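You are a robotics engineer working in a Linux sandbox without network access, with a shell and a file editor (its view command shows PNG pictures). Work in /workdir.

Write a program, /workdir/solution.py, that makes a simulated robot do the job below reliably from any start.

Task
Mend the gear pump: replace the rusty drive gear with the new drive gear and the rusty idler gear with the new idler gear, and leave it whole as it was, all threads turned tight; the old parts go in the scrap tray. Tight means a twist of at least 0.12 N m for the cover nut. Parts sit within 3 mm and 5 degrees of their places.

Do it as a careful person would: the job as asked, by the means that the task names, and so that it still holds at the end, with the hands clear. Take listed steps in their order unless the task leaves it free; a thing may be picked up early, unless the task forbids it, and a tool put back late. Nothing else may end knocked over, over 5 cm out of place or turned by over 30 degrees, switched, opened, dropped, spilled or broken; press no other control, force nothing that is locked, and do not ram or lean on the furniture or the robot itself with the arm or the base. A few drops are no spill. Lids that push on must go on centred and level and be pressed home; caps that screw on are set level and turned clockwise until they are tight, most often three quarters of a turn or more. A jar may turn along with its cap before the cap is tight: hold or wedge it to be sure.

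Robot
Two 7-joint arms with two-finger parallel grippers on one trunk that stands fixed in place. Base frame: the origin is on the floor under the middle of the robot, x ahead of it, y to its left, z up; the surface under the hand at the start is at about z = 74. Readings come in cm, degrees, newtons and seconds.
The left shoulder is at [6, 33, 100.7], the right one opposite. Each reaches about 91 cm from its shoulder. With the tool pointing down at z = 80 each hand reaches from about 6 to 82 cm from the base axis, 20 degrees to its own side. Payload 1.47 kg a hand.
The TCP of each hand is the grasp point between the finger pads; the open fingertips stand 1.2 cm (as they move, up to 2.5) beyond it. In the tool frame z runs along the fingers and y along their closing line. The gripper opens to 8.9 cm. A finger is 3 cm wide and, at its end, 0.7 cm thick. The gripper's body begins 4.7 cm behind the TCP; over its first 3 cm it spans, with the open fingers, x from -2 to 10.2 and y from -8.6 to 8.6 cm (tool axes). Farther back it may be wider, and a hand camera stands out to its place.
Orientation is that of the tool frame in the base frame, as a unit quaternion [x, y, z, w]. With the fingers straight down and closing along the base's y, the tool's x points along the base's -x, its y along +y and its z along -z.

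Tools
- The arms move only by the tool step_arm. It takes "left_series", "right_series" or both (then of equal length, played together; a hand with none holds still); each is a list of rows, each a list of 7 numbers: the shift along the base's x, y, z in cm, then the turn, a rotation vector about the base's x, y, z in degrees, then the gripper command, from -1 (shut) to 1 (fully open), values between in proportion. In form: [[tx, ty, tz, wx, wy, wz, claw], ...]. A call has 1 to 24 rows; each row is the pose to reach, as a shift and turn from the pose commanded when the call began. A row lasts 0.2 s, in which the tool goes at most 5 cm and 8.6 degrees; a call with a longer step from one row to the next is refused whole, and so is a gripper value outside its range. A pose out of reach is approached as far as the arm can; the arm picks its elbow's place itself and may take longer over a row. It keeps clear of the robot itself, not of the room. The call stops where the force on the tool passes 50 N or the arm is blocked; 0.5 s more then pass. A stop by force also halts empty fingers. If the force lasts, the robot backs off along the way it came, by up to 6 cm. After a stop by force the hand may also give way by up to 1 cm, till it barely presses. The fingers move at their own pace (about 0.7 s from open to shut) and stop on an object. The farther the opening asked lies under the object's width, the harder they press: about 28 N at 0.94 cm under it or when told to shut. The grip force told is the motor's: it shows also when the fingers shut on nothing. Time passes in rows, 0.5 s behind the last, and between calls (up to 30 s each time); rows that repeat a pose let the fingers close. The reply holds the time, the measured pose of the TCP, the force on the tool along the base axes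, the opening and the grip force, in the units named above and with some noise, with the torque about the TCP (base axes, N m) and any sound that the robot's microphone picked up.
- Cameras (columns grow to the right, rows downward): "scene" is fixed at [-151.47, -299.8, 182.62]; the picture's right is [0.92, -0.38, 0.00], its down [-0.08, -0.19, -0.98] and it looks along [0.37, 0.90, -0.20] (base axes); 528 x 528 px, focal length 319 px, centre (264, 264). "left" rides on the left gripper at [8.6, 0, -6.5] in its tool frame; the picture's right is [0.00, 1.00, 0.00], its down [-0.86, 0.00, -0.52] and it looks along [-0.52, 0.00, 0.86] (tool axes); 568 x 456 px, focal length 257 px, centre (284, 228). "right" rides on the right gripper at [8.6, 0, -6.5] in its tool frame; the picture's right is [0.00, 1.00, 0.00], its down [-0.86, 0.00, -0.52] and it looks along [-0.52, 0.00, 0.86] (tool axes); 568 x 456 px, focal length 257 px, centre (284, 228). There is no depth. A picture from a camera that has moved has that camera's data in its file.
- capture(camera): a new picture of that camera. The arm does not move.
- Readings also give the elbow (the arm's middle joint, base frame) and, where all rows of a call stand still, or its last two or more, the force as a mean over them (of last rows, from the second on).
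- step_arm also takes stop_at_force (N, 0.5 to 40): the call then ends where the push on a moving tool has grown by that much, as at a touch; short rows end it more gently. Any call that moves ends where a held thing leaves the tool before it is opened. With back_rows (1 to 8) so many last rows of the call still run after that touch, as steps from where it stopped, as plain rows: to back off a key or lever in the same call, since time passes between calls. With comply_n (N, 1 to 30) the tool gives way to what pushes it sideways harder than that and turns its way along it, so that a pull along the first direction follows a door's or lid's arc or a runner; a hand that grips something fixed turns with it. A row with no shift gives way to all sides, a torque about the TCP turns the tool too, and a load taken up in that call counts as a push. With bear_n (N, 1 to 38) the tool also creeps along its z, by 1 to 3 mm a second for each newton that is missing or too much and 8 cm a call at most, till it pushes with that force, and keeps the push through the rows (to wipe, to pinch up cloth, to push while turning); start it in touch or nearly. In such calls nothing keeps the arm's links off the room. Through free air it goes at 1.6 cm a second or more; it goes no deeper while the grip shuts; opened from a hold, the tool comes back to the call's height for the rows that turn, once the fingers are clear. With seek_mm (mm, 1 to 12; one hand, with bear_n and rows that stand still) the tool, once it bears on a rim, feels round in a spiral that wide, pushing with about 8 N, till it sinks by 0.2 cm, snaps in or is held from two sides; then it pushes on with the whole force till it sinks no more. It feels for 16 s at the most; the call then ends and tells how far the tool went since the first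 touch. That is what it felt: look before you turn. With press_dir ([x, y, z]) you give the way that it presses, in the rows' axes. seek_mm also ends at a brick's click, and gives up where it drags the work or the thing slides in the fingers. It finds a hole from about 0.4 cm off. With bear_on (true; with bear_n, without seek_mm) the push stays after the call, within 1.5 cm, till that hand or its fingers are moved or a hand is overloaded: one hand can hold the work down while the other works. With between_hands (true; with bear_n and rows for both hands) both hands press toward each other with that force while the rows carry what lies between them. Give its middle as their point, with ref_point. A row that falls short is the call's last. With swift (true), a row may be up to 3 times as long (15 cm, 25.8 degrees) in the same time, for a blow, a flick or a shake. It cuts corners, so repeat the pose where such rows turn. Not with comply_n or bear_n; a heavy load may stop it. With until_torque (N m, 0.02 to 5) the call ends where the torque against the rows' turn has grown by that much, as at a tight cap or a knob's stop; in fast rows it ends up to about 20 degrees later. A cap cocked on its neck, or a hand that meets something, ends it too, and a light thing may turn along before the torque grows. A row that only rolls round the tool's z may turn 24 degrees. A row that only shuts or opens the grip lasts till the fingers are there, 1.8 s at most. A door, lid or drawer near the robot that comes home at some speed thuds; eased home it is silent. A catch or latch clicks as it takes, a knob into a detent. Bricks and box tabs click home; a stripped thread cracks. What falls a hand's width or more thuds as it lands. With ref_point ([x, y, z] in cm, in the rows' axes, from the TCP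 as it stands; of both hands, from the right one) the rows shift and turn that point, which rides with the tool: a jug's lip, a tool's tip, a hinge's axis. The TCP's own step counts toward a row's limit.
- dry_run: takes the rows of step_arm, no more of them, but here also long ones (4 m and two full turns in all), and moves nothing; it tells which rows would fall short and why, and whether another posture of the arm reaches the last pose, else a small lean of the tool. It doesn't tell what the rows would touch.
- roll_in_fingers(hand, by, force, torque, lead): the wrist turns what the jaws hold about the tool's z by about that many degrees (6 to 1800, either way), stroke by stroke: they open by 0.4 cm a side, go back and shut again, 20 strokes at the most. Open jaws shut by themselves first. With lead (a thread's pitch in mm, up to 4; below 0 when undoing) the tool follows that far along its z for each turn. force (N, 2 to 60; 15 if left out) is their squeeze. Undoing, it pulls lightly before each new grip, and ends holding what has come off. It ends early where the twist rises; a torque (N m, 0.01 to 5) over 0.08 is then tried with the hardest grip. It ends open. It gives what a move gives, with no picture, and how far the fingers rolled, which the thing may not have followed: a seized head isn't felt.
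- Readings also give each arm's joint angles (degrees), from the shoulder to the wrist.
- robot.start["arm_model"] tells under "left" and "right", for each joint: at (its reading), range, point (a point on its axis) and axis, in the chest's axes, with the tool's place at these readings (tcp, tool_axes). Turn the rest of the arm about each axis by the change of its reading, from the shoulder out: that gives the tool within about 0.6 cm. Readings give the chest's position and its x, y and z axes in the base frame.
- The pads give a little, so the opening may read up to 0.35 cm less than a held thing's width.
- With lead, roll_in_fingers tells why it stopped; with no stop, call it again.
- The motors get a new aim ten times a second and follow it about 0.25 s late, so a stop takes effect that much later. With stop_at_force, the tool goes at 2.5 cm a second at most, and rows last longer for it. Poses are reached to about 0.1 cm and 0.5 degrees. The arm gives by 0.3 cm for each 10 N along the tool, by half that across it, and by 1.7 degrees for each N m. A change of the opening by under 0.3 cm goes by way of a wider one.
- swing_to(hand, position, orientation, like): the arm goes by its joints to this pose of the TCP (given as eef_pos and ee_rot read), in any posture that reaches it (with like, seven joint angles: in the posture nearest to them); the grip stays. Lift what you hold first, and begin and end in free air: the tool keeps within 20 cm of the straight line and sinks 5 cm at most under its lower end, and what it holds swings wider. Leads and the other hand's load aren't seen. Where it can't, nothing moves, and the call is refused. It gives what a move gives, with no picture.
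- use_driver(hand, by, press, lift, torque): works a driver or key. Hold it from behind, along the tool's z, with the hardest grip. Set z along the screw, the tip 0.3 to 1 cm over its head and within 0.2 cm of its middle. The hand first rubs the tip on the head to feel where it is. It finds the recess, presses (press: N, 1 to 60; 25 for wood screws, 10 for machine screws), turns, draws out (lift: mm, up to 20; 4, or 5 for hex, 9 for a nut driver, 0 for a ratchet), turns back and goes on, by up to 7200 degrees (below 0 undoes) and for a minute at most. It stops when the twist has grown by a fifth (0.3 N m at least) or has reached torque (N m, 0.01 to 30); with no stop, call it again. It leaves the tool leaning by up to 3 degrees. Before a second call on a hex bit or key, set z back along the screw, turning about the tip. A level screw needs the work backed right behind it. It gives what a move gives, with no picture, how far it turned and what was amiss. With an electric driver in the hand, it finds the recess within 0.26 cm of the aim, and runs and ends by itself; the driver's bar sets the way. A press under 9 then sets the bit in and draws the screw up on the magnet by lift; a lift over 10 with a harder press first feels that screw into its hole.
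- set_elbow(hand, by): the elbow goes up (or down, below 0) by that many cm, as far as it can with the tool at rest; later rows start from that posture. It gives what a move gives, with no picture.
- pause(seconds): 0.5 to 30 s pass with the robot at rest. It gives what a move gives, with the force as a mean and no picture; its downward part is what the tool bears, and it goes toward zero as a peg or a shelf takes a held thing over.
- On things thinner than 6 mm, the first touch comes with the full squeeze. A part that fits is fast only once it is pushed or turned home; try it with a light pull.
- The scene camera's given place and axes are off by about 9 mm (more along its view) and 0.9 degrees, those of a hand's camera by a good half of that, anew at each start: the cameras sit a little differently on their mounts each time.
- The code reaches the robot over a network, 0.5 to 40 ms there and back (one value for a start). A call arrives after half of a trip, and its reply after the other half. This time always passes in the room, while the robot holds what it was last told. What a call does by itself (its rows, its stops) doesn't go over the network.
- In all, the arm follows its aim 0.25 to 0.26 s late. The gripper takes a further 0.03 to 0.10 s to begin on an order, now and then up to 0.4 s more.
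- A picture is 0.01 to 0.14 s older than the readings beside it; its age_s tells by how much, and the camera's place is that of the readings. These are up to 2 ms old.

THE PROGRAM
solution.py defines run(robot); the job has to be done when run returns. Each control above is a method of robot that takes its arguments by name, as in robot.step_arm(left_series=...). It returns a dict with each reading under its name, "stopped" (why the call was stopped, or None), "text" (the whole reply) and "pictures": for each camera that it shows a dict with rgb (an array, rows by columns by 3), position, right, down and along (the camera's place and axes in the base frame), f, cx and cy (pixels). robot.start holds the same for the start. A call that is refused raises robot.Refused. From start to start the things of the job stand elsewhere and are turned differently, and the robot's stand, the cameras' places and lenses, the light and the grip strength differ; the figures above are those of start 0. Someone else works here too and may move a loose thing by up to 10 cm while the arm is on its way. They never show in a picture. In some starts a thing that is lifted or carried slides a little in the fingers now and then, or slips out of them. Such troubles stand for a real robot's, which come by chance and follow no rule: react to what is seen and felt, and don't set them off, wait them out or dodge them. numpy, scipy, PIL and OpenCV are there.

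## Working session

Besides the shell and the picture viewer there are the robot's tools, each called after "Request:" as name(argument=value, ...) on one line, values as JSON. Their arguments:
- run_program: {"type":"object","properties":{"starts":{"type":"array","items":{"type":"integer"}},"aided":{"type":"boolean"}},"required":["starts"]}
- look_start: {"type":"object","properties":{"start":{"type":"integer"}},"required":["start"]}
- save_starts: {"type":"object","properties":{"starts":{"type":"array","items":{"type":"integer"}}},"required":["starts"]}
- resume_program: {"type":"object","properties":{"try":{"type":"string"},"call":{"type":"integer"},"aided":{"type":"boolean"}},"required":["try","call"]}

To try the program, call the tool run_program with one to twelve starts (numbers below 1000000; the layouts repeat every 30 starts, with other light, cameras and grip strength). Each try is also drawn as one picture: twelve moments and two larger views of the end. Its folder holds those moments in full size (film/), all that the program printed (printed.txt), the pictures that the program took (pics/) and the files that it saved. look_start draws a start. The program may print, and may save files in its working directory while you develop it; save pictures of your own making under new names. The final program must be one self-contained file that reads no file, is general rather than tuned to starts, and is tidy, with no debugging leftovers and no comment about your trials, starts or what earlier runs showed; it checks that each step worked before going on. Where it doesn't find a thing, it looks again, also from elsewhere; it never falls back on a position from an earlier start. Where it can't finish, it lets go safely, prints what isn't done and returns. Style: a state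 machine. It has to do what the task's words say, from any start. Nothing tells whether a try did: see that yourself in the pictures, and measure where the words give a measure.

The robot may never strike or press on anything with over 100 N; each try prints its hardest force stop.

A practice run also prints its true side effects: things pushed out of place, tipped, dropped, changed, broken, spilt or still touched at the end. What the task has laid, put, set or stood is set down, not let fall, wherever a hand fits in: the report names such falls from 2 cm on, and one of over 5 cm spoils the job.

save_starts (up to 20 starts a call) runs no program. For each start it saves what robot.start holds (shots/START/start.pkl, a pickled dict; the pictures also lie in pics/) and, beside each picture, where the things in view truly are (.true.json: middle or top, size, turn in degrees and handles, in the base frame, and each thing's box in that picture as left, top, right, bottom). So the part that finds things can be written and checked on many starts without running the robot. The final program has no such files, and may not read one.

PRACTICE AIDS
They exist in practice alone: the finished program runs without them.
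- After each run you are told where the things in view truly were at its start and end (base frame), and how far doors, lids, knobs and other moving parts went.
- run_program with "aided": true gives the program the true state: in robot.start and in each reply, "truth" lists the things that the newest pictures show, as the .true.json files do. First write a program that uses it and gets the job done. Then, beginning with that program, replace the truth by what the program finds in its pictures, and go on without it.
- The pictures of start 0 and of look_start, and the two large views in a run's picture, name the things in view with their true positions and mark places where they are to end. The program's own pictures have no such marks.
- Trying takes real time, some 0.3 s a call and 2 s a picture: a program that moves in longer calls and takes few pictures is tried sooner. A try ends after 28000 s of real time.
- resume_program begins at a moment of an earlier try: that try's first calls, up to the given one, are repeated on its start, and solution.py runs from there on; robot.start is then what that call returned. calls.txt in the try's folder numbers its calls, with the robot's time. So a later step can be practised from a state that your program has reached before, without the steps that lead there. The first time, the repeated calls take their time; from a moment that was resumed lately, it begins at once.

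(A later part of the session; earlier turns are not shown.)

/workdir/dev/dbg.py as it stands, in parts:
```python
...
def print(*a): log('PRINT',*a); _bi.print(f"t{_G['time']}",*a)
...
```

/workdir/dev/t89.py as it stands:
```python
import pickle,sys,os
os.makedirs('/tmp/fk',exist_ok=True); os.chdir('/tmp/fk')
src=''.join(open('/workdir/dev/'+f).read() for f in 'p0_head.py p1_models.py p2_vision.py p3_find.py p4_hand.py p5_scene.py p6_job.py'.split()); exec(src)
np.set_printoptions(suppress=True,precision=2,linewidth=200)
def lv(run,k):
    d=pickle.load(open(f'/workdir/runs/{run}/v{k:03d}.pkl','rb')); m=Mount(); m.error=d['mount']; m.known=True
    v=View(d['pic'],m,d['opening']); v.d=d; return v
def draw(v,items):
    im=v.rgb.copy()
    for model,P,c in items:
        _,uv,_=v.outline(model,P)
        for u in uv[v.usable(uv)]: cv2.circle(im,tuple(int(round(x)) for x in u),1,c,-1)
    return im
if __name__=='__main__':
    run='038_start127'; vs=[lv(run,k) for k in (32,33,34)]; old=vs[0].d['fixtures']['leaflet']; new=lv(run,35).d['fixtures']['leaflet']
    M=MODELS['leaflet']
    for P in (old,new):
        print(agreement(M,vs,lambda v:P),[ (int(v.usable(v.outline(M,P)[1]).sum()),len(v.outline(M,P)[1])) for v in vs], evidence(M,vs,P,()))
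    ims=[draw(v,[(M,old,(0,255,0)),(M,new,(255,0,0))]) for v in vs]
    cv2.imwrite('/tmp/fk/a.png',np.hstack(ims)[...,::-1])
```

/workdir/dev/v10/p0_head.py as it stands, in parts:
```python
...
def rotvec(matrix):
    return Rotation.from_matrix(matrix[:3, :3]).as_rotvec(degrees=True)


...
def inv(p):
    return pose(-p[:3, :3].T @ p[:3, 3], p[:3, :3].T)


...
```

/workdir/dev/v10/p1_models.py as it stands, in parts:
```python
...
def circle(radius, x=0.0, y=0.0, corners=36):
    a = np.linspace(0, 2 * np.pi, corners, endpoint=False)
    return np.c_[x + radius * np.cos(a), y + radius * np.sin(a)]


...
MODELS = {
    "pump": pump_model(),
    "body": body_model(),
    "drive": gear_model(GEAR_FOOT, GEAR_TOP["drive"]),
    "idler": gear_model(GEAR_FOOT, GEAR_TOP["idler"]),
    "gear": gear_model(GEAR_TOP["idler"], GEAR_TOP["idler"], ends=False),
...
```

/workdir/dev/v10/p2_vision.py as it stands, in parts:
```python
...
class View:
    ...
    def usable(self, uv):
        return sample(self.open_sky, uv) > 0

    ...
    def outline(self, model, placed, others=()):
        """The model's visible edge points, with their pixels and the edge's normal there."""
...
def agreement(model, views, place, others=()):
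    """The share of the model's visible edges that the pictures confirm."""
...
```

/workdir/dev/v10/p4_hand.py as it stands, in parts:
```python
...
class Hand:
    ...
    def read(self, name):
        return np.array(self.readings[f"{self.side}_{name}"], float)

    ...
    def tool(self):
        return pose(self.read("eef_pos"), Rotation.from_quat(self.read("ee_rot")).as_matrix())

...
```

```bash
cd /workdir/dev; grep -n "LOOK\|REFIT new idler" ../runs/040_start145/log.txt | sed -n '/t 485/,/t 580/p' | cut -c1-200 | head -30; cat > t90.py <<'E'
exec(open('/workdir/dev/t89.py').read().split("if __name__")[0])
run='040_start145'; ims=[]
ks=[int(a) for a in sys.argv[1:]]
P0=[p for n,kd,w,p in lv(run,ks[0]).d['parts'] if w=='hand'][0]; P1=[p for n,kd,w,p in lv(run,ks[1]).d['parts'] if w=='hand'][0]
print(P0[:3,3],P1[:3,3],rotvec(inv(P0)@P1))
for k in ks:
  for P in (P0,P1):
    v=lv(run,k); print(k,agreement(MODELS['idler'],[v],lambda v:v.tool@P))
    im=cv2.resize(v.rgb,None,fx=4,fy=4,interpolation=cv2.INTER_CUBIC)
    _,uv,_=v.outline(MODELS['idler'],v.tool@P); c=(uv.mean(0)*4).astype(int)
    raw=im.copy()
    for u in uv[v.usable(uv)]: cv2.circle(im,tuple(int(round((x+.5)*4-.5)) for x in u),2,(0,255,0),-1)
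    ims.append(np.vstack([cv2.getRectSubPix(i,(440,440),tuple(map(float,c))) for i in (raw,im)]))
cv2.imwrite('/tmp/fk/a.png',np.hstack(ims)[...,::-1])
E
```

```text
279:[279 t 485.8 r 689]   LOOK 39 left aim-tool [-0.05 -0.16 -0.12  0.   -0.   -0.12]
280:[279 t 485.8 r 689]   REFIT new idler gear  score 0.61 change [ 0.   -0.01 -0.  ] [ 0. -0.  0.] mid [61.97  5.93 77.4 ] y10.5 t0.0 TRUE  0.1s
287:[287 t 495.2 r 700]   LOOK 40 left aim-tool [-0.35 -0.15  0.36  0.12 -0.14 -0.36]
288:[287 t 495.2 r 701]   REFIT new idler gear held score 0.36 change [-0.17 -0.05 -0.38] [ 0.1  0.3 -0.2] mid [51.32  1.81 90.65] y-78.7 t0.4 TRUE  0.1s
297:[291 t 498.6 r 706]   LOOK 41 left aim-tool [-0.31  0.16  0.26  0.18 -0.05 -0.16]
298:[291 t 498.6 r 706]   REFIT new idler gear held score 0.43 change [-0.02 -0.01  0.03] [0.2 0.2 0.3] mid [44.39 25.62 90.34] y-60.0 t0.3 TRUE  0.1s
306:[299 t 510.3 r 720]   LOOK 42 left aim-tool [-0.14 -0.01  0.03 -0.07 -0.25 -0.16]
308:[303 t 513.4 r 723]   LOOK 43 left aim-tool [-0.18  0.02 -0.02 -0.18 -0.18 -0.1 ]
310:[307 t 516.0 r 727]   LOOK 44 left aim-tool [-0.13  0.04  0.01 -0.05 -0.1  -0.11]
318:[311 t 521.9 r 735]   LOOK 45 left aim-tool [-0.18  0.33  0.12 -0.08 -0.08 -0.28]
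319:[311 t 521.9 r 735]   REFIT new idler gear  score 0.60 change [-0.01  0.04 -0.  ] [ 0.   0.  -0.1] mid [44.11 25.78 77.4 ] y0.0 t0.0 TRUE  0.1s
326:[319 t 532.7 r 750]   LOOK 46 left aim-tool [-0.32  0.07 -0.06  0.18 -0.07 -0.43]
327:[319 t 532.7 r 750]   REFIT new idler gear held score 0.38 change [-0.22 -0.06 -0.37] [0.2 0.2 0.1] mid [51.32  1.65 91.06] y-168.8 t0.4 TRUE  0.1s
336:[323 t 536.1 r 755]   LOOK 47 left aim-tool [-0.06 -0.   -0.03  0.13 -0.06 -0.16]
337:[323 t 536.1 r 756]   REFIT new idler gear held score 0.44 change [-0.03 -0.01  0.04] [0.2 0.1 0.2] mid [44.14 25.82 90.67] y-150.1 t0.1 TRUE  0.1s
345:[331 t 547.8 r 770]   LOOK 48 left aim-tool [-0.28  0.03  0.13  0.16  0.01 -0.4 ]
347:[335 t 551.5 r 773]   LOOK 49 left aim-tool [-0.11 -0.01 -0.01  0.05  0.1  -0.02]
349:[339 t 554.5 r 777]   LOOK 50 left aim-tool [-0.13  0.09 -0.05  0.    0.   -0.27]
357:[343 t 560.8 r 787]   LOOK 51 left aim-tool [-0.13 -0.01 -0.03 -0.05 -0.25 -0.22]
358:[343 t 560.8 r 787]   REFIT new idler gear  score 0.55 change [ 0.01 -0.03 -0.  ] [ 0.  -0.  -0.2] mid [44.07 25.82 77.39] y0.6 t0.0 TRUE  0.1s
365:[351 t 571.5 r 800]   LOOK 52 left aim-tool [-0.23 -0.13  0.06  0.25 -0.03 -0.07]
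366:[351 t 571.5 r 800]   REFIT new idler gear held score 0.49 change [-0.2  -0.02 -0.33] [-0.1 -1.9  0.5] mid [51.23  1.84 90.94] y10.4 t1.8 TRUE  0.1s
369:[355 t 575.1 r 805]   LOOK 53 left aim-tool [-0.21  0.07  0.13  0.17  0.22 -0.42]
370:[355 t 575.1 r 805]   REFIT new idler gear held score 0.48 change [0.   0.   0.05] [-0.2  0.2 -0.8] mid [51.13  1.41 90.48] y-18.0 t0.3 TRUE  0.1s
381:[364 t 602.9 r 840]   LOOK 54 left aim-tool [ 0.17  0.19  0.03  0.   -0.   -0.  ]
382:[364 t 602.9 r 840]   REFIT new idler gear seated score 0.58 change [ 0.01 -0.   -0.07] [ 0.   0.  10.2] mid [51.    1.75 78.94] y-9.0 t0.0 TRUE  0.4s
386:[368 t 607.9 r 845]   LOOK 55 left aim-tool [-0.22  0.37  0.03 -0.05 -0.06  0.19]
394:[376 t 618.6 r 859]   LOOK 56 left aim-tool [-0.22 -0.41 -0.02 -0.07  0.16  0.  ]
403:[383 t 630.6 r 877]   LOOK 57 left aim-tool [-0.03  0.03  0.03  0.   -0.   -0.  ]
408:[387 t 634.6 r 881]   LOOK 58 left aim-tool [ 0.2   0.17 -0.13 -0.09  0.09  0.17]
```

```bash
cd /workdir/dev; ls; wc -l p*.py; cat build.sh
```

```text
a1.py
a2.py
a3.py
ba.py
build.sh
cal.pkl
dbg.py
e1.py
e2.py
e3.py
e4.py
e5.py
e6.py
e7.py
e8.py
e9.py
ed.py
eps.pkl
fake.py
fake2.py
geo.py
k1.pkl
k18.pkl
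k23.pkl
k27.pkl
k28.pkl
k37.pkl
k70.pkl
k8.pkl
layouts.pkl
lg.sh
lib0.py
mont.py
ortho.py
p0_head.py
p1_models.py
p2_vision.py
p3_find.py
p4_hand.py
p5_scene.py
p6_job.py
t1.py
t2.py
t3.py
t4.py
t40.py
t41.py
t42.py
t43.py
t44.py
t45.py
t46.py
t5.py
t50.py
t51.py
t52.py
t53.py
t6.py
t60.py
t61.py
t62.py
t63.py
t64.py
t65.py
t66.py
t67.py
t7.py
t70.py
t71.py
t72.py
t73.py
t74.py
t8.py
t80.py
t81.py
t82.py
t83.py
t84.py
t85.py
t86.py
t87.py
t88.py
t89.py
t9.py
t90.py
t91.py
t92.py
t93.py
tr.py
tv.py
v1
v10
v2
v3
v4
v5
v6
v7
v8
v9
x1.py
x2.py
x3.py
x4.py
x5.py
x6.py
x7.py
xl.py
xs.py
    86 p0_head.py
   222 p1_models.py
   223 p2_vision.py
   244 p3_find.py
   275 p4_hand.py
   251 p5_scene.py
   748 p6_job.py
  2049 total
#!/bin/bash
# usage: build.sh [final|dev] [state.b64] [extra.py]
cd /workdir/dev
cat p0_head.py p1_models.py p2_vision.py p3_find.py p4_hand.py p5_scene.py p6_job.py > ../solution.py
if [ "$1" != final ]; then cat dbg.py >> ../solution.py
  [ -n "$2" ] && [ "$2" != - ] && echo "BLOB='$(for f in ${2//,/ }; do cat ../runs/$f.b64; echo -n ' '; done)'" >> ../solution.py
  [ -n "$3" ] && cat $3 >> ../solution.py
fi
cd /tmp && python3 -c "exec(compile(open('/workdir/solution.py').read(),'s','exec'))" && echo built
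```

```bash
cd /workdir/dev; cat p6_job.py
```

```text
# -------------------------------------------------------- the state machine

TIGHT = 0.12
FIRST_TOUCH = {"drive": 2.9, "idler": 2.9, "plate": 4.6, "cover": 3.8, "nut": 1.4}
THREAD_START = 0.95


class Repair:
    """Each state is a method that does one step, checks it and returns the next state."""
    PATIENCE = 14

    def __init__(self, robot):
        self.robot, self.scene = robot, Scene()
        readings = dict(robot.start)
        self.hands = self.left, self.right = [Hand(robot, side, readings) for side in ("left", "right")]
        self.views = [View(readings["pictures"][hand.side], hand.mount, hand.opening) for hand in self.hands]
        self.jobs, self.skipped, self.setbacks = None, [], 0
        self.dice = np.random.default_rng(0)

    def run(self, state):
        while state:
            try:
                state = state()
            except Exception as trouble:
                print(f"In {state.__name__}: {trouble}")
                self.setbacks += 1
                state = self.recover if self.setbacks <= self.PATIENCE else self.finish

    @property
    def part(self):
        return self.jobs[0][0]

    @property
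    def goal(self):
        return self.jobs[0][1]

    @property
    def holder(self):
        return next((hand for hand in self.hands if hand.part), None)

    def other(self, hand):
        return self.right if hand is self.left else self.left

    # -- getting about

    def go(self, hand, goal, then=()):
        """Travel to a pose by the lowest clear way; returns whether there is one."""
        scene, shape = self.scene, hand.shape(FULL_OPENING)
        needed = scene.gaps(shape, [hand.aim, goal]).clip(None, 1.8) - 0.2
        near = flat_distance(hand.aim[:3, 3], goal[:3, 3]) < 3 and np.linalg.norm(rotvec(goal @ inv(hand.aim))) < 10
        routes = [[]] if near else []
        for extra, pull in ((0, 0), (0, 6), (4, 0), (2, 12), (9, 3), (7, 12), (16, 16)):
            tops = [lifted(p, scene.rise_to_cruise(shape, p)) for p in (hand.aim, goal)]
            overs = [shifted(p, Z * extra + pull * unit((hand.shoulder - p[:3, 3]) * (1, 1, 0))) for p in tops]
            routes.append([tops[0], *overs, tops[1]])
            if pull > 10 and hand.spare_reach(tops[0]) < 1:
                routes.append([*overs, tops[1]])
        for route in routes:
            stations = [hand.aim, *route, goal]
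            stations = [b for a, b in zip(stations, stations[1:]) if not np.allclose(a, b)] or [goal]
            poses = hand.path(hand.aim, *stations)
            if (scene.gaps(shape, poses) >= needed).all() and hand.can_follow(poses + hand.path(goal, *then)):
                hand.asked = hand.asked if hand.part else FULL_OPENING
                hand.move(*stations)
                hand.raise_elbow()
                return True
        return False

    def approach(self, options):
        """Take the cheapest of some (cost, hand, hover pose, final pose, note) that can be reached.

        After repeated setbacks the choice is shuffled. The hand ends at the hover pose; returns it and the note.
        """
        shuffle = 0.7 * np.clip(self.setbacks - 1, 0, 7)
        options = sorted((o for o in options if np.isfinite(o[0])), key=lambda o: o[0] + shuffle * self.dice.random())
        for fresh in (False, True):
            for hand in dict.fromkeys(o[1] for o in options):
                self.park(self.other(hand))
                if fresh:
                    self.park(hand, afresh=True)
                for _, _, hover, final, note in [o for o in options if o[1] is hand][:8]:
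                    if self.go(hand, hover, then=[final]):
                        return hand, note
        raise NoWay("no hand has a clear way there")

    def park(self, hand, afresh=False):
        """Take a hand out of the other's way, and sort out its posture if that has gone askew."""
        goal = hand.posed(np.array([42.0, 48.0 * hand.sign, self.scene.level + 31]), 0)
        high = hand.aim[2, 3] > goal[2, 3]
        if not hand.parked and not (afresh and high) and not self.go(hand, goal):
            hand.move(lifted(hand.aim, max(0.0, goal[2, 3] - hand.aim[2, 3])))
            afresh = True
        if afresh or abs(hand.read("joint angles")[2]) > 45:
            hand.untangle(goal)
        hand.parked = True

    def withdraw(self, hand):
        """Go straight up, away from whatever the fingers have been at. A load that is stuck stays behind."""
        rise = min(7.0, self.scene.rise_to_cruise(hand.shape(hand.asked), hand.aim))
        top = lifted(hand.aim, rise)
        if rise > 0.1 and hand.part and hand.feel(top, 15, pace=0.5):
            hand.release("lost")
        if rise > 0.1 and not hand.part:
            hand.move(top)

    def nearest_hand(self, spot):
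        return min(self.hands, key=lambda h: flat_distance(spot, h.shoulder) - 12 * (h is self.left) + 5 * h.parked)

    # -- looking

    def peer(self, hand, target, distance, count):
        """Pictures of a point from different sides."""
        views, shape = [], hand.shape(FULL_OPENING)
        tools = [backed(hand.posed(target, twist, leaning(target - hand.shoulder, lean)), distance + farther)
                 for twist in range(-135, 136, 30) for lean in (0, 15, 30) for farther in (0, 6)]
        costs = [self.scene.crowding(shape, [tool]) + np.linalg.norm(tool[:3, 3] - target) / 2 for tool in tools]
        for _ in range(count):
            sides = [view.camera[:3, 3] - target for view in views]
            apart = [min([40] + [angle_between((t @ CAMERA)[:3, 3] - target, side) for side in sides]) for t in tools]
            self.approach([(cost + hand.strain(tool) - angle / 5, hand, tool, tool, None)
                           for cost, tool, angle in zip(costs, tools, apart)])
            views.append(hand.look())
        return views

    def overview(self, hand, x, y, twist=-140):
        """A picture from high over a point of the bench; the usual twist looks away from the robot."""
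        tools = [hand.posed(np.array([x - back, y, self.scene.level + 28]), twist * hand.sign) for back in (0, 5, 10)]
        self.approach([(20 * k, hand, tool, tool, None) for k, tool in enumerate(tools)])
        return hand.look()

    def sweep(self):
        """Pictures of the whole bench, from places that differ from one try to the next."""
        shift = 3.0 * (self.setbacks % 3)
        return [self.overview(hand, x + shift, y * hand.sign, twist)
                for hand in self.hands for x, y, twist in ((42, 25, -140), (42, 0, -140), (46, 12, 0))]

    def confirm(self, part, place, score):
        if score < part.least_agreement:
            part.where = "lost"
            raise Trouble(f"the {part.name} is not where it was")
        part.pose = place

    def sight(self, hand, part):
        """Check in a new picture that a loose part is where it is thought to be, and note just how it lies."""
        views, others = [hand.look()], self.scene.things(without=part)
        starts = [part.pose] + search(part.model, views, part.spins(part.pose), 1.2, 0.1, 1.5, others)[:2]
        self.confirm(part, *best_fit(part.model, views, starts, LEVEL, others))

    def fit_on_seat(self, views, part, near):
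        starts = [lifted(place, height) for height in (0, -0.4, 0.4) for place in part.spins(near)]
        return best_fit(part.model, views, starts, SEATED, self.scene.things(without=part))

    def sight_fitted(self, hand, part):
        """Check in a new picture that a part is in line with its seat; returns how high over it."""
        self.confirm(part, *self.fit_on_seat([hand.look()], part, part.pose))
        part.pose = pose(part.seat[:3, 3] + Z * max(0.0, part.height), rot(Z * heading(part.pose[:3, 0])))
        return part.height

    def load_has_slid(self, hand):
        """Check in a new picture whether the held part has slid down or tilted between the pads."""
        view, part = hand.look(), hand.part
        pinch, closing = pose(apply(part.pose, hand.grip.pinch)), view.tool[:3, 1]
        level = unit(np.cross(closing, Z))
        pitched = [view.tool @ pinch @ pose(turn=rot(Y * a)) @ inv(pinch) @ place for a in range(-28, 29, 7)
                   for place in (part.spins(part.pose) if part.is_gear else [part.pose])]
        rough = search(part.model, [view], pitched, 1.5, 0.12, 1.5, plane=(np.cross(closing, level), 0.1 * level))
        spin = 0.5 + 6 * np.abs(part.pose[:3, 2]) * part.is_gear
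        starts = [part.pose] + [inv(view.tool) @ p for p in rough[:5 if part.is_gear else 3]]
        place, score = best_fit(part.model, [view], starts, (0.1, 0.05, 0.1, spin[0], 3.0, spin[2]), held=True)
        marks = [-GEAR_FOOT * Z, TEETH_R * X, -TEETH_R * X] if part.is_gear else part.model.corners
        moved = np.linalg.norm(apply(place, marks) - apply(part.pose, marks), axis=1).max()
        slid = score >= part.least_agreement and moved > 0.33
        if slid:
            part.pose = place
        return slid

    def track(self, name, views):
        """Fit a loose fixture where it stood and where it may have been shifted to; returns the better fit."""
        old = self.scene.fixtures[name]
        same = fit(MODELS[name], views, old, LEVEL, (4, 3, 2, 2))
        shifted_to = home_in(MODELS[name], views, [nudged(old, np.r_[0, 0, 0, Z * a]) for a in range(-27, 28, 9)], 12)
        return shifted_to if shifted_to[1] > same[1] + 0.05 else same

    def recheck(self, name, views):
        """Note where a loose fixture stands in some close pictures. A shift has to show from high up too."""
        place, score = self.track(name, views)
        seen = score > 0.42
        if seen and flat_distance(place[:3, 3], self.scene.fixtures[name][:3, 3]) > 1.5:
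            place, score = self.track(name, views + self.sweep())
            seen = score > 0.3
        if seen:
            self.scene.move_fixture(name, place)

    def tray_has_moved(self, hand):
        """Check in the hand's last picture where the tray stands; if that is in doubt, look with a free hand."""
        scene, old = self.scene, self.scene.fixtures["tray"]
        tray, score = self.track("tray", [hand.view])
        if score < 0.35 or flat_distance(tray[:3, 3], old[:3, 3]) > 1.0:
            views = self.peer(self.other(hand) if hand.part else hand, old[:3, 3], 22, 2)
            tray, score = find_fixture("tray", views, old[:3, 3], 16)
            if score < 0.25:
                raise Trouble("the scrap tray is not to be seen")
        return scene.move_fixture("tray", tray)

    def candidates(self, views, part, spot, radius):
        """The (kind, pose, agreement) of what looks most like the part on each surface near a spot."""
        scene, others = self.scene, self.scene.things()
        for height in scene.floors(spot, radius) if self.jobs else [0.0]:
            if part.is_gear:
                yield find_gear(views, spot + Z * height, radius, others)
            elif part.kind == "nut":
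                yield part.kind, *find_nut(views, spot + Z * height, radius, others)
            elif height == 0:
                yield part.kind, *find_flat(part.model, views, spot, radius + 8, others)
        if self.jobs and scene.over_pump(spot, radius):
            for height in (0, 0.7, 1.4) if part.kind == "nut" else (0,):
                yield part.kind, *self.fit_on_seat(views, part, lifted(part.seat, height))
            if part.kind != "nut":
                yield part.kind, *find_cocked(part.model, views, [spun(part.seat, a) for a in (-10, 0, 10)], others)

    def examine(self, spot, radius, wanted):
        """Look closely round a spot on the bench; returns whether one of the wanted parts is there."""
        scene = self.scene
        height = 7 if self.jobs and scene.over_pump(spot) else 4
        try:
            views = self.peer(self.nearest_hand(spot), spot + Z * height, 9 + radius, 3)
        except NoWay:
            return False
        self.views += views
        for name, reach in (("tray", 22), ("leaflet", 26)) if self.jobs else ():
            if flat_distance(spot, scene.fixtures[name][:3, 3]) < reach:
                self.recheck(name, views)
        for _ in range(3):
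            part = self.identify(views, wanted[0], spot, radius)
            if part is None or part in wanted:
                return part is not None
            views = [view.apart_from([(part.model, part.pose)]) for view in views]
        return False

    def identify(self, views, sought, spot, radius):
        """Which of the parts that are like the sought one shows best near a spot, if any. Notes where it lies."""
        scene = self.scene
        for kind, place, score in sorted(self.candidates(views, sought, spot, radius), key=lambda c: -c[2]):
            least = 0.45 if scene.over_pump(place[:3, 3]) else sought.least_agreement
            if score < least - 0.03 * min(sought.missed, 2):
                continue
            for part in scene.placed():
                if (np.abs((place - part.pose)[:3, 3]) < (0.7, 0.7, 0.4)).all():
                    return part
            adrift = ("lost", "loose", "tray") if sought.is_gear and self.jobs else ("lost",)
            parts = [p for p in scene.parts
                     if p.kind == kind and p.where in adrift and (not self.jobs or colour_fits(views, p, place))]
            if parts and (sought.is_flat or scene.could_rest(parts[0], place)):
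                part = parts[0]
                if kind == "cover":
                    place = right_way_round(views, place)
                elif kind == "plate":
                    place = spun(place, 180 * (place[:3, 0] @ part.pose[:3, 0] < 0))
                part.pose = place
                part.where = scene.whereabouts(part)
                return part
        return None

    def clues(self, part):
        """Spots where a lost part may be, with radii; each is worked out only when those before have failed."""
        scene = self.scene
        last = np.r_[part.pose[:2, 3], scene.level]

        def suspects(views):
            if part.is_flat:
                spots = [spot_flat(part.model, views, last, 35, scene.things())[:3, 3]]
            else:
                spots = strangers(views, scene.things(), scene.level, scene.inland)[:6]
            spots = sorted(filter(self.within_reach, spots), key=lambda spot: flat_distance(spot, last))
            return [(spot, 2.5) for spot in spots]

        yield last, 4.0
        yield from suspects(self.views[-3:])[:3]
        yield from sorted(((p[:3, 3], 8.0) for p in (scene.pump, scene.fixtures["tray"])),
                          key=lambda clue: flat_distance(clue[0], last))
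        yield from suspects(self.sweep())
        yield from ((apply(scene.fixtures["rack"], Y * y), 7.0) for y in (7, -7))

    def within_reach(self, spot):
        return min(flat_distance(spot, hand.shoulder) for hand in self.hands) < 78

    # -- states: finding things

    def find_pump(self):
        scene = self.scene
        found = [f for view in self.views for f in find_pump(view, scene.level)]
< truncated lines 293-450 >
...            part.where = "lost"
            raise
        if part.is_gear and grip.mounts:
            self.tip_up(hand)
        if hand.feel(lifted(hand.aim, lift), 15, pace=0.5):
            raise Trouble(f"the {part.name} does not lift")
        return self.choose

    def drag(self):
        """Draw a part that no grip can get at into the open, under the shut fingertips."""
        scene, part, shape = self.scene, self.part, hand_points(0.0)
        corners = apply(part.pose, part.model.corners)
        top = np.r_[part.middle[:2], max(c[2] for c in corners if flat_distance(c, part.middle) < 3.6)]
        part.where, part.fumbles, options = "lost", [], []
        for (cost, way), hand, twist in product(scene.drags(part), self.hands, range(-135, 136, 30)):
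            cost += 2 * max(0.0, flat_distance(top + way, hand.shoulder) - 64)
            for lean in (np.zeros(3), leaning(-way, 20), leaning(top - hand.shoulder, 30)):
                tool = backed(hand.posed(top + Z * 0.4, twist, lean), fingertip(0.0))
                tools = [tool, shifted(tool, way), lifted(tool, 6.5)]
                strain = hand.strain(*tools)
                if np.isfinite(strain):
                    options.append((cost + strain + scene.crowding(shape, tools), hand, tools[2], tool, (tool, way)))
        hand, (tool, part.dragged) = self.approach(options)
        hand.set_fingers(0.0)
        if hand.feel(lifted(tool, 1.0), 5, pace=0.5) or hand.feel(lifted(tool, -1.5), 3, pace=0.25):
            hand.slide(part.dragged, 7)
            part.pose = shifted(part.pose, (hand.tool - tool)[:3, 3] * (1, 1, 0))
        self.withdraw(hand)
        raise Trouble(f"the {part.name} was out of the fingers' reach, and has been dragged")

    def carry_over(self, hand, places):
        """Bring the held part over the best of the (cost, pose) that places() offers; returns that pose."""
        scene = self.scene
        for _ in range(3):
            shape, body, options = hand.shape(None), hand_points(hand.grip.clear), []
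            for cost, place in places():
                tool = place @ inv(hand.part.pose)
                hover = lifted(tool, scene.rise_to_cruise(shape, tool))
                cost += hand.strain(tool, hover)
                if np.isfinite(cost):
                    fingers_first = np.clip(scene.level + 0.15 - apply(tool, body)[:, 2].min(), 0.1, 0.9)
                    cost += scene.crowding(body, [lifted(tool, h) for h in (fingers_first, 3, 6)] + [hover])
                    options.append((cost, hand, hover, tool, place))
            _, place = self.approach(options)
            if not self.load_has_slid(hand):
                break
        return place

    def put_down(self, hand, place, where):
        """Lower the held part from right over a place until it rests there, and let go."""
        part = hand.part
        tool = place @ inv(part.pose)
        touched = hand.feel(lifted(tool, 1.5), 5, pace=0.5) or hand.feel(lifted(tool, -2.5), 3, pace=0.25)
        off = abs(hand.tool[2, 3] - tool[2, 3])
        if not touched or off > 0.8 + 1.4 * (hand.deliveries - 1):
            self.scene.bare[np.linalg.norm(bench_grid(place[2, 3]) - place[:3, 3], axis=2) < 5] = 0
            raise Trouble(f"the {part.name} did not come to rest where it should")
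        hand.release(where if off < 0.8 else "lost")
        part.pose = lifted(part.pose, place[2, 3] - part.pose[2, 3])
        self.withdraw(hand)

    def set_aside(self):
        """Set the held part down on bare bench within the left hand's reach, as upright as the grip allows."""
        scene, hand, part = self.scene, self.holder, self.part
        tilts = {0: 0.0} if part.is_flat else {0: 0.0, 90: 6.0} if part.is_gear else {0: 0.0, 26: 3.0, 90: 6.0}

        def next_grip(place):
            ways = [(grip, place @ grip.tool) for grip in grips(part.kind) if grip.mounts or not part.is_gear]
            return min(12, *(self.grip_cost(self.left, *way) for way in sorted(ways, key=lambda w: w[1][2, 2])[:2]))

        def places():
            for tilt, penalty in tilts.items():
                for turn in part.turns(tilt):
                    for cost, place in scene.free_places(part, turn, (hand.shoulder, self.left.shoulder)):
                        yield cost + penalty + (next_grip(place) if tilt == 90 else 0), place

        place = self.carry_over(hand, places)
        self.put_down(hand, place, "bench" if self.goal == "bench" and place[2, 2] > 0.99 else "lost")
        if self.goal != "bench":
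            self.setbacks += 1
        return self.choose

    def let_go(self):
        """As a last resort, lower the held part just as it hangs until it rests, on bare bench if there is a way."""
        scene, hand, part = self.scene, self.holder, self.part
        for _, place in scene.free_places(part, (hand.aim @ part.pose)[:3, :3], [hand.shoulder]):
            if self.go(hand, lifted(place @ inv(part.pose), CRUISE_Z)):
                break
        hand.feel(lifted(hand.aim, scene.level - hand.aim[2, 3]), 4, pace=0.5)
        hand.release("lost")
        self.withdraw(hand)
        return self.choose

    def meetings(self, giver, taker):
        """The ways for the hands to meet in the air between them, as options for the one that holds the cover."""
        cover, by_end = giver.part, giver.grip.width == COVER_H
        for x, yaw, pitch in product((38, 45), range(0, 360, 20), (-135, -45, 45, 135)):
            place = pose((x, 0, self.scene.level + 21), rot(Z * yaw) @ rot(X * pitch))
            giving = place @ inv(cover.pose)
            for grip in [g for g in grips("cover") if g.mounts] if by_end else END_GRIPS:
                taking = place @ grip.tool
                cost = grip.cost + giver.strain(giving) + taker.strain(taking, backed(taking, 8))
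                if np.isfinite(cost) and giver.sign * giving[1, 2] < -0.4 and taker.sign * taking[1, 2] < -0.4:
                    apart = cdist(apply(giving, hand_points(giver.grip.width)), apply(taking, hand_points(grip.clear)))
                    if apart.min() > 2.5:
                        yield cost + self.scene.crowding(giver.shape(None), [giving]), giver, giving, giving, grip

    def hand_over(self):
        """Right the upturned cover in two passes: the other hand takes it by an end, and gives it back top up."""
        giver, cover = self.holder, self.part
        taker = self.other(giver)
        _, grip = self.approach(list(self.meetings(giver, taker)))
        self.load_has_slid(giver)
        lying = giver.tool @ cover.pose
        tool = lying @ grip.tool
        if not self.go(taker, backed(tool, 8), then=[tool]):
            raise NoWay("the hands can't meet")
        try:
            taker.asked = grip.clear
            taker.move(backed(tool, 4.5))
            if taker.feel(tool, 6, pace=0.45):
                raise Trouble("the fingers met something on their way in")
            taker.take(cover, grip, lying)
            giver.part = None
            giver.set_fingers(giver.grip.clear)
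        finally:
            empty = giver if taker.part else taker
            empty.move(backed(empty.aim, 8))
        if grip.mounts:
            cover.pose = inv(taker.tool) @ right_way_round([taker.look()], taker.tool @ cover.pose)
        return self.choose

    def scrap(self):
        """Lay the held gear down in the tray."""
        scene, hand, gear = self.scene, self.holder, self.part

        def places():
            return [(cost + max(0, 66 - tilt) / 8, place) for tilt in (48, 58, 66, 90)
                    for turn in gear.turns(tilt) for cost, place in scene.tray_places(gear, turn)]

        place = self.carry_over(hand, places)
        if self.tray_has_moved(hand) or hand.parked:
            place = self.carry_over(hand, places)
        self.put_down(hand, place, "tray")
        hand.look()
        if self.tray_has_moved(hand):
            gear.where = "lost"
        return self.choose

    def lower_home(self, hand, tool):
        """Lower the held part until the tool is at this pose, feeling for the way in; returns whether it got there.

        A nut has to stand a light pull as well, and sit at ease afterwards.
        """
        part = hand.part
        home = THREAD_START + 0.25 if part.kind == "nut" else 0.4
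        if hand.feel(lifted(tool, FIRST_TOUCH[part.kind] + 0.8), 5, pace=0.5):
            return False
        for _ in range(5):
            height = hand.tool[2, 3] - tool[2, 3]
            if height > home and not hand.feel(lifted(hand.aim, home - 1.2 - height), 4):
                return False
            if hand.tool[2, 3] - tool[2, 3] > home:
                hand.seek(6 if part.is_flat else 8)
            elif part.kind != "nut" or hand.feel(lifted(hand.aim, 0.9), 4, pace=0.15) and hand.force[2] < 2.5:
                return True
        return False

    def mount(self):
        """Fit the held part into or onto the pump."""
        scene, hand, part = self.scene, self.holder, self.part
        seat = self.carry_over(hand, lambda: [(0.0, seat) for seat in scene.seats(part)])
        if not self.lower_home(hand, seat @ inv(part.pose)):
            raise Trouble(f"the {part.name} does not go home")
        if part.kind == "nut":
            hand.release("stud")
            part.pose = pose(seat[:3, 3] + Z * THREAD_START, rot(Z * heading(part.pose[:3, 0])))
            return self.choose
        hand.release("pump")
        part.pose = seat
        self.withdraw(hand)
        if self.sight_fitted(hand, part) > 0.35:
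            part.where = "lost"
            raise Trouble(f"the {part.name} is not down on its seat")
        part.pose[2, 3] = seat[2, 3]
        return self.choose

    def grip_nut(self, way):
        """Shut the left hand's fingers on a nut on its stud, for turning it up (1) or down (-1)."""
        nut = self.part
        for hand in self.hands:
            self.withdraw(hand)

        def wound_back(hand, _, tool):
            return way * hand.twist_and_lean(tool)[0] / 20 if tool[2, 2] < -0.99 else np.inf

        hand, grip = self.reach_for(nut, [self.left], wound_back)
        self.sight_fitted(hand, nut)
        self.close_in(hand, nut.pose @ grip.tool, grip.clear)
        self.regrip(hand, nut, grip, hand.twist_and_lean(hand.aim)[0])
        return hand, grip

    def stroke(self, hand, nut, to_twist, pace=ROW_ROLL, pull=0.0, **options):
        """Turn the gripped nut along its thread until the wrist has this twist; returns whether that was stopped."""
        start, angle = hand.aim, to_twist - hand.twist_and_lean(hand.aim)[0]
        rise = max(PITCH * angle / 360, -nut.height)
        poses = [lifted(spun(start, -angle * f), rise * f) for f in shares(abs(angle) / pace)]
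        poses += [lifted(poses[-1], pull)] * (3 if pull else 0)
        stopped = any(hand.send(poses[k:k + 24], **options) for k in range(0, len(poses), 24))
        turned = hand.twist_and_lean(hand.aim)[0] - to_twist + angle
        nut.pose = lifted(spun(nut.pose, turned), rise * turned / angle)
        return stopped

    def regrip(self, hand, nut, grip, twist):
        """Open, roll by whole faces of the nut to about this twist, and shut again."""
        rise = nut.pose[2, 3] + grip.tool[2, 3] - hand.aim[2, 3]
        angle = 60 * round((twist - hand.twist_and_lean(hand.aim)[0]) / 60)
        poses = [lifted(spun(hand.aim, -angle * f), rise * f) for f in (0, *shares(abs(angle) / ROW_ROLL))]
        hand.send(poses + poses[-1:], [grip.clear] * len(poses) + [0.0])
        if abs(hand.opening - grip.width) > 0.35:
            nut.where = "lost"
            raise Trouble("the fingers missed the nut")

    def unscrew(self):
        """Turn the nut up its stud until a light pull takes it off. At the thread's very start it is first run on."""
        nut = self.part
        hand, grip = self.grip_nut(1)
        nut.where = "stud"
        for _ in range(4 if nut.height > THREAD_START - 0.2 else 0):
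            self.regrip(hand, nut, grip, TWIST_LIMIT)
            self.stroke(hand, nut, -TWIST_LIMIT)
        while nut.height < THREAD_START + 0.3:
            if self.stroke(hand, nut, TWIST_LIMIT, pull=0.25):
                raise Trouble("the nut does not turn")
            if hand.force[2] > -1.5:
                top = hand.aim
                if not hand.feel(lifted(top, 1.2), 5):
                    hand.take(nut, grip, hand.tool @ inv(grip.tool))
                    return self.choose
                hand.move(top)
            self.regrip(hand, nut, grip, -TWIST_LIMIT)
        raise Trouble("the nut does not come off")

    def tighten(self):
        """Run the nut down until it bites, then draw it up in small steps to twice the twist that is asked."""
        nut = self.part
        hand, grip = self.grip_nut(-1)
        for _ in range(14):
            if self.stroke(hand, nut, -TWIST_LIMIT, 8 if nut.height < 0.2 else ROW_ROLL, until_torque=0.15):
                break
            self.regrip(hand, nut, grip, TWIST_LIMIT)
        else:
            raise Trouble("the nut does not get tight")
        twists = [0.0]
        while np.mean(twists[-2:]) < 2 * TIGHT and len(twists) < 14:
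            hand.send([spun(hand.aim, 2.5)])
            nut.pose = spun(nut.pose, -2.5)
            twists.append(hand.read("wrist_torque")[2])
        hand.set_fingers(grip.clear)
        self.withdraw(hand)
        if self.sight_fitted(hand, nut) > 0.25 or np.mean(twists[-2:]) < 2 * TIGHT:
            raise Trouble("the nut is not tight on the cover")
        nut.where = "pump"
        return self.choose

    # -- states: trouble and the end

    def recover(self):
        """Get the hands clear, then go on from what is known."""
        for hand in self.hands:
            if not hand.parked:
                if not hand.part and hand.asked < 1:
                    hand.set_fingers(3.2)
                self.withdraw(hand)
        if self.jobs is not None:
            return self.choose
        return self.survey if self.left.mount.known else self.find_pump

    def finish(self):
        """Leave nothing in the hands, take them clear of the work and tell how things stand."""
        undone = self.skipped + (self.jobs or [])
        steps = [self.recover, lambda: self.holder and self.set_aside(), lambda: self.holder and self.let_go(),
                 lambda: self.park(self.left), lambda: self.park(self.right)]
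        for step in steps:
            try:
                step()
            except Exception as trouble:
                print(f"In finish: {trouble}")
        if self.jobs is None:
            print("Not done: the things of the job were not all found, so the pump is as it was.")
        elif undone:
            print("Not done: " + "; ".join(f"{part.name} to the {goal}" for part, goal in undone) + ".")
        else:
            print("The pump is mended.")


def run(robot):
    repair = Repair(robot)
    repair.run(repair.find_pump)
```

```bash
cd /workdir/dev; sed -n 288,455p p6_job.py
```

```text
    # -- states: finding things

    def find_pump(self):
        scene = self.scene
        found = [f for view in self.views for f in find_pump(view, scene.level)]
        for hand in self.hands:
            self.park(hand, afresh=True)
        if max([0] + [score for _, score in found]) < 0.62 or self.setbacks:
            self.views = self.sweep()
            found = [f for view in self.views for f in find_pump(view, scene.level)]
        if not found:
            raise Trouble("the pump is not to be seen")
        scene.set_pump(max(found, key=lambda f: f[1])[0])
        return self.calibrate

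    def calibrate(self):
        """Work out how each camera sits, and where exactly the pump stands."""
        scene = self.scene
        for hand in (self.right, self.left):
            x, y, _ = middle = scene.pump[:3, 3]
            wide = self.overview(hand, x - 6, y + 16 * hand.sign)
            views = self.peer(hand, middle + Z * 7, 12, 4) + [wide]
            pump, score = calibrate(views, scene.pump)
            if score < 0.5:
                raise Trouble(f"the {hand.side} camera's pictures don't agree with the pump")
            hand.mount.known = True
            scene.set_pump(pump)
            self.views = [wide] + self.views + views[:-1]
        return self.survey

    def survey(self):
        """Find the tray, the rack, the leaflet, the free bench and the new gears."""
        scene = self.scene
        if self.setbacks:
            self.views = self.sweep() + self.views[:4]
        scene.fixtures.clear()
        for name, offset in (("leaflet", 22 * X), ("tray", -5 * Y), ("rack", -5 * Y)):
            rest = [view.apart_from(scene.things()) for view in self.views[:6 if self.setbacks else 4]]
            scene.fixtures[name], score = find_fixture(name, rest, scene.pump[:3, 3] + offset, 36)
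            if score < 0.4 - 0.03 * min(self.setbacks, 5):
                raise Trouble(f"the {name} is not to be seen")
        scene.bare = bare_bench(self.views, scene.level)
        scene.inland = inland(scene.bare)
        spots = list(filter(self.within_reach, strangers(self.views, scene.things(), scene.level, scene.inland)))[:6]
        for spot in sorted(spots[:2], key=lambda s: self.nearest_hand(s).parked) + spots[2:]:
            wanted = [gear for gear in scene.new if gear.where == "lost"]
            if wanted and all(flat_distance(spot, g.pose[:3, 3]) > 4 for g in scene.new if g not in wanted):
                self.examine(spot, 2.5, wanted)
        for gear in scene.new:
            gear.missed = min(2, gear.missed + (gear.where == "lost"))
        if any(gear.where == "lost" for gear in scene.new):
            raise Trouble("a new gear is not to be seen")
        for name in ("tray", "rack"):
            scene.fixtures[name], _ = fit(MODELS[name], self.views, scene.fixtures[name], LEVEL, (3, 2, 2))
        self.jobs = ([(part, "bench") for part in (*scene.nuts, scene.cover, scene.plate)]
                     + [(gear, "tray") for gear in scene.rusty]
                     + [(part, "pump") for part in (*scene.new, scene.plate, scene.cover, *scene.nuts)])
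        self.setbacks = 0
        return self.choose

    def hunt(self):
        """Find a part that has been moved or dropped: first round its last place, then all over the bench."""
        part, self.views = self.part, []
        if any(self.examine(spot, radius, [part]) for spot, radius in self.clues(part)):
            part.missed = min(part.missed, 2)
            return self.choose
        part.missed += 1
        if self.goal == "tray" and part.missed > 1:
            self.skipped.append(self.jobs.pop(0))
            return self.choose
        raise Trouble(f"the {part.name} is not to be seen")

    # -- states: the work

    def choose(self):
        """Decide the next step from where the part in question is, and where it has to go."""
        while self.jobs and self.part.where == self.goal:
            self.jobs.pop(0)
            self.setbacks = 0
        if not self.jobs or self.setbacks > self.PATIENCE or self.part.missed > 4:
            return self.finish
        part, hand = self.part, self.holder
        if part.where == "lost":
            return self.hunt
        if part.kind == "nut" and part.where in ("pump", "stud"):
            return self.tighten if self.goal == "pump" else self.unscrew
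        if not hand:
            return self.pick_up
        hand.deliveries += 1
        if hand.deliveries > 5:
            return self.let_go
        if part.is_flat and not hand.grip.mounts:
            return self.hand_over
        if self.goal == "tray" and hand.deliveries <= 3:
            return self.scrap
        if self.goal == "pump" and hand.deliveries <= 2 and hand.grip.mounts and hand.serves(part.seat):
            return self.mount
        return self.set_aside

    def grip_cost(self, hand, grip, tool):
        """How awkward a grip is with the tool at this pose; infinite if it can't be had."""
        tools = [tool, lifted(tool, 2.5), lifted(tool, 5.5)]
        strain = hand.strain(*tools) if tool[2, 2] < -0.4 else np.inf
        return strain + grip.cost + self.scene.crowding(hand_points(grip.clear), tools) if strain < np.inf else strain

    def reach_for(self, part, hands, bias):
        """Bring the best hand over a part; returns the hand and its grip."""
        options = []
        for hand, lying, grip in product(hands, part.guises(part.pose), grips(part.kind)):
            tool = lying @ grip.tool
            cost = self.grip_cost(hand, grip, tool)
            if np.isfinite(cost):
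                options.append((cost + bias(hand, grip, tool), hand, lifted(tool, 5.5), tool, (grip, lying)))
        hand, (grip, part.pose) = self.approach(options)
        return hand, grip

    def close_in(self, hand, tool, opening):
        """Go down to a grip from over it, ready to stop at a touch."""
        hand.asked = opening
        hand.move(lifted(tool, 4.5))
        held_up = hand.feel(tool, 6, pace=0.45) and hand.tool[2, 3] > tool[2, 3] + 0.35
        if held_up or self.part.is_flat and hand.force[2] > 2.4:
            raise Trouble("the fingers met something on their way down")

    def tip_up(self, hand):
        """Raise a lying gear with its foot kept down, so that its weight doesn't turn it in the fingers."""
        gear = hand.part
        lying = hand.aim @ gear.pose
        angle, axis = angle_between(lying[:3, 2], Z) - 25, unit(np.cross(lying[:3, 2], Z))
        spot = np.r_[lying[:2, 3], apply(lying, gear.model.corners)[:, 2].min() + 0.1]
        tools = [resting(gear.model, rot(axis * angle * f) @ lying[:3, :3], spot) @ inv(gear.pose)
                 for f in shares(angle / 5)]
        if angle > 10 and self.scene.gaps(hand_points(hand.grip.width), tools).min() > 0 and hand.can_follow(tools):
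            hand.send(tools, stop_at_force=8)

    def pick_up(self):
        scene, part = self.scene, self.part

        def detour(hand, grip, tool):
            regrip = self.goal == "pump" and not (grip.mounts and hand.serves(part.seat))
            return np.inf if part.fumbled(tool) else 7 * regrip + 2.5 * (hand is self.right)

        for _ in range(3):
            try:
                hand, grip = self.reach_for(part, self.hands, detour)
            except NoWay:
                if part.where == "pump":
                    raise
                return self.drag
            planned = part.pose @ grip.tool
            if part.where != "pump":
                self.sight(hand, part)
            tool = part.pose @ grip.tool
            if np.linalg.norm((tool - planned)[:3, 3]) < 0.5 and angle_between(tool[:3, 2], planned[:3, 2]) < 7:
                break
        lift = 5.0 if scene.over_pump(part.pose[:3, 3]) else 1.0
        try:
            self.close_in(hand, tool, grip.clear)
            hand.take(part, grip, part.pose)
        except Trouble:
            if part.where != "pump":
                part.fumbles.append(tool)
                part.where = "lost"
            raise
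        if part.is_gear and grip.mounts:
            self.tip_up(hand)
        if hand.feel(lifted(hand.aim, lift), 15, pace=0.5):
            raise Trouble(f"the {part.name} does not lift")
```

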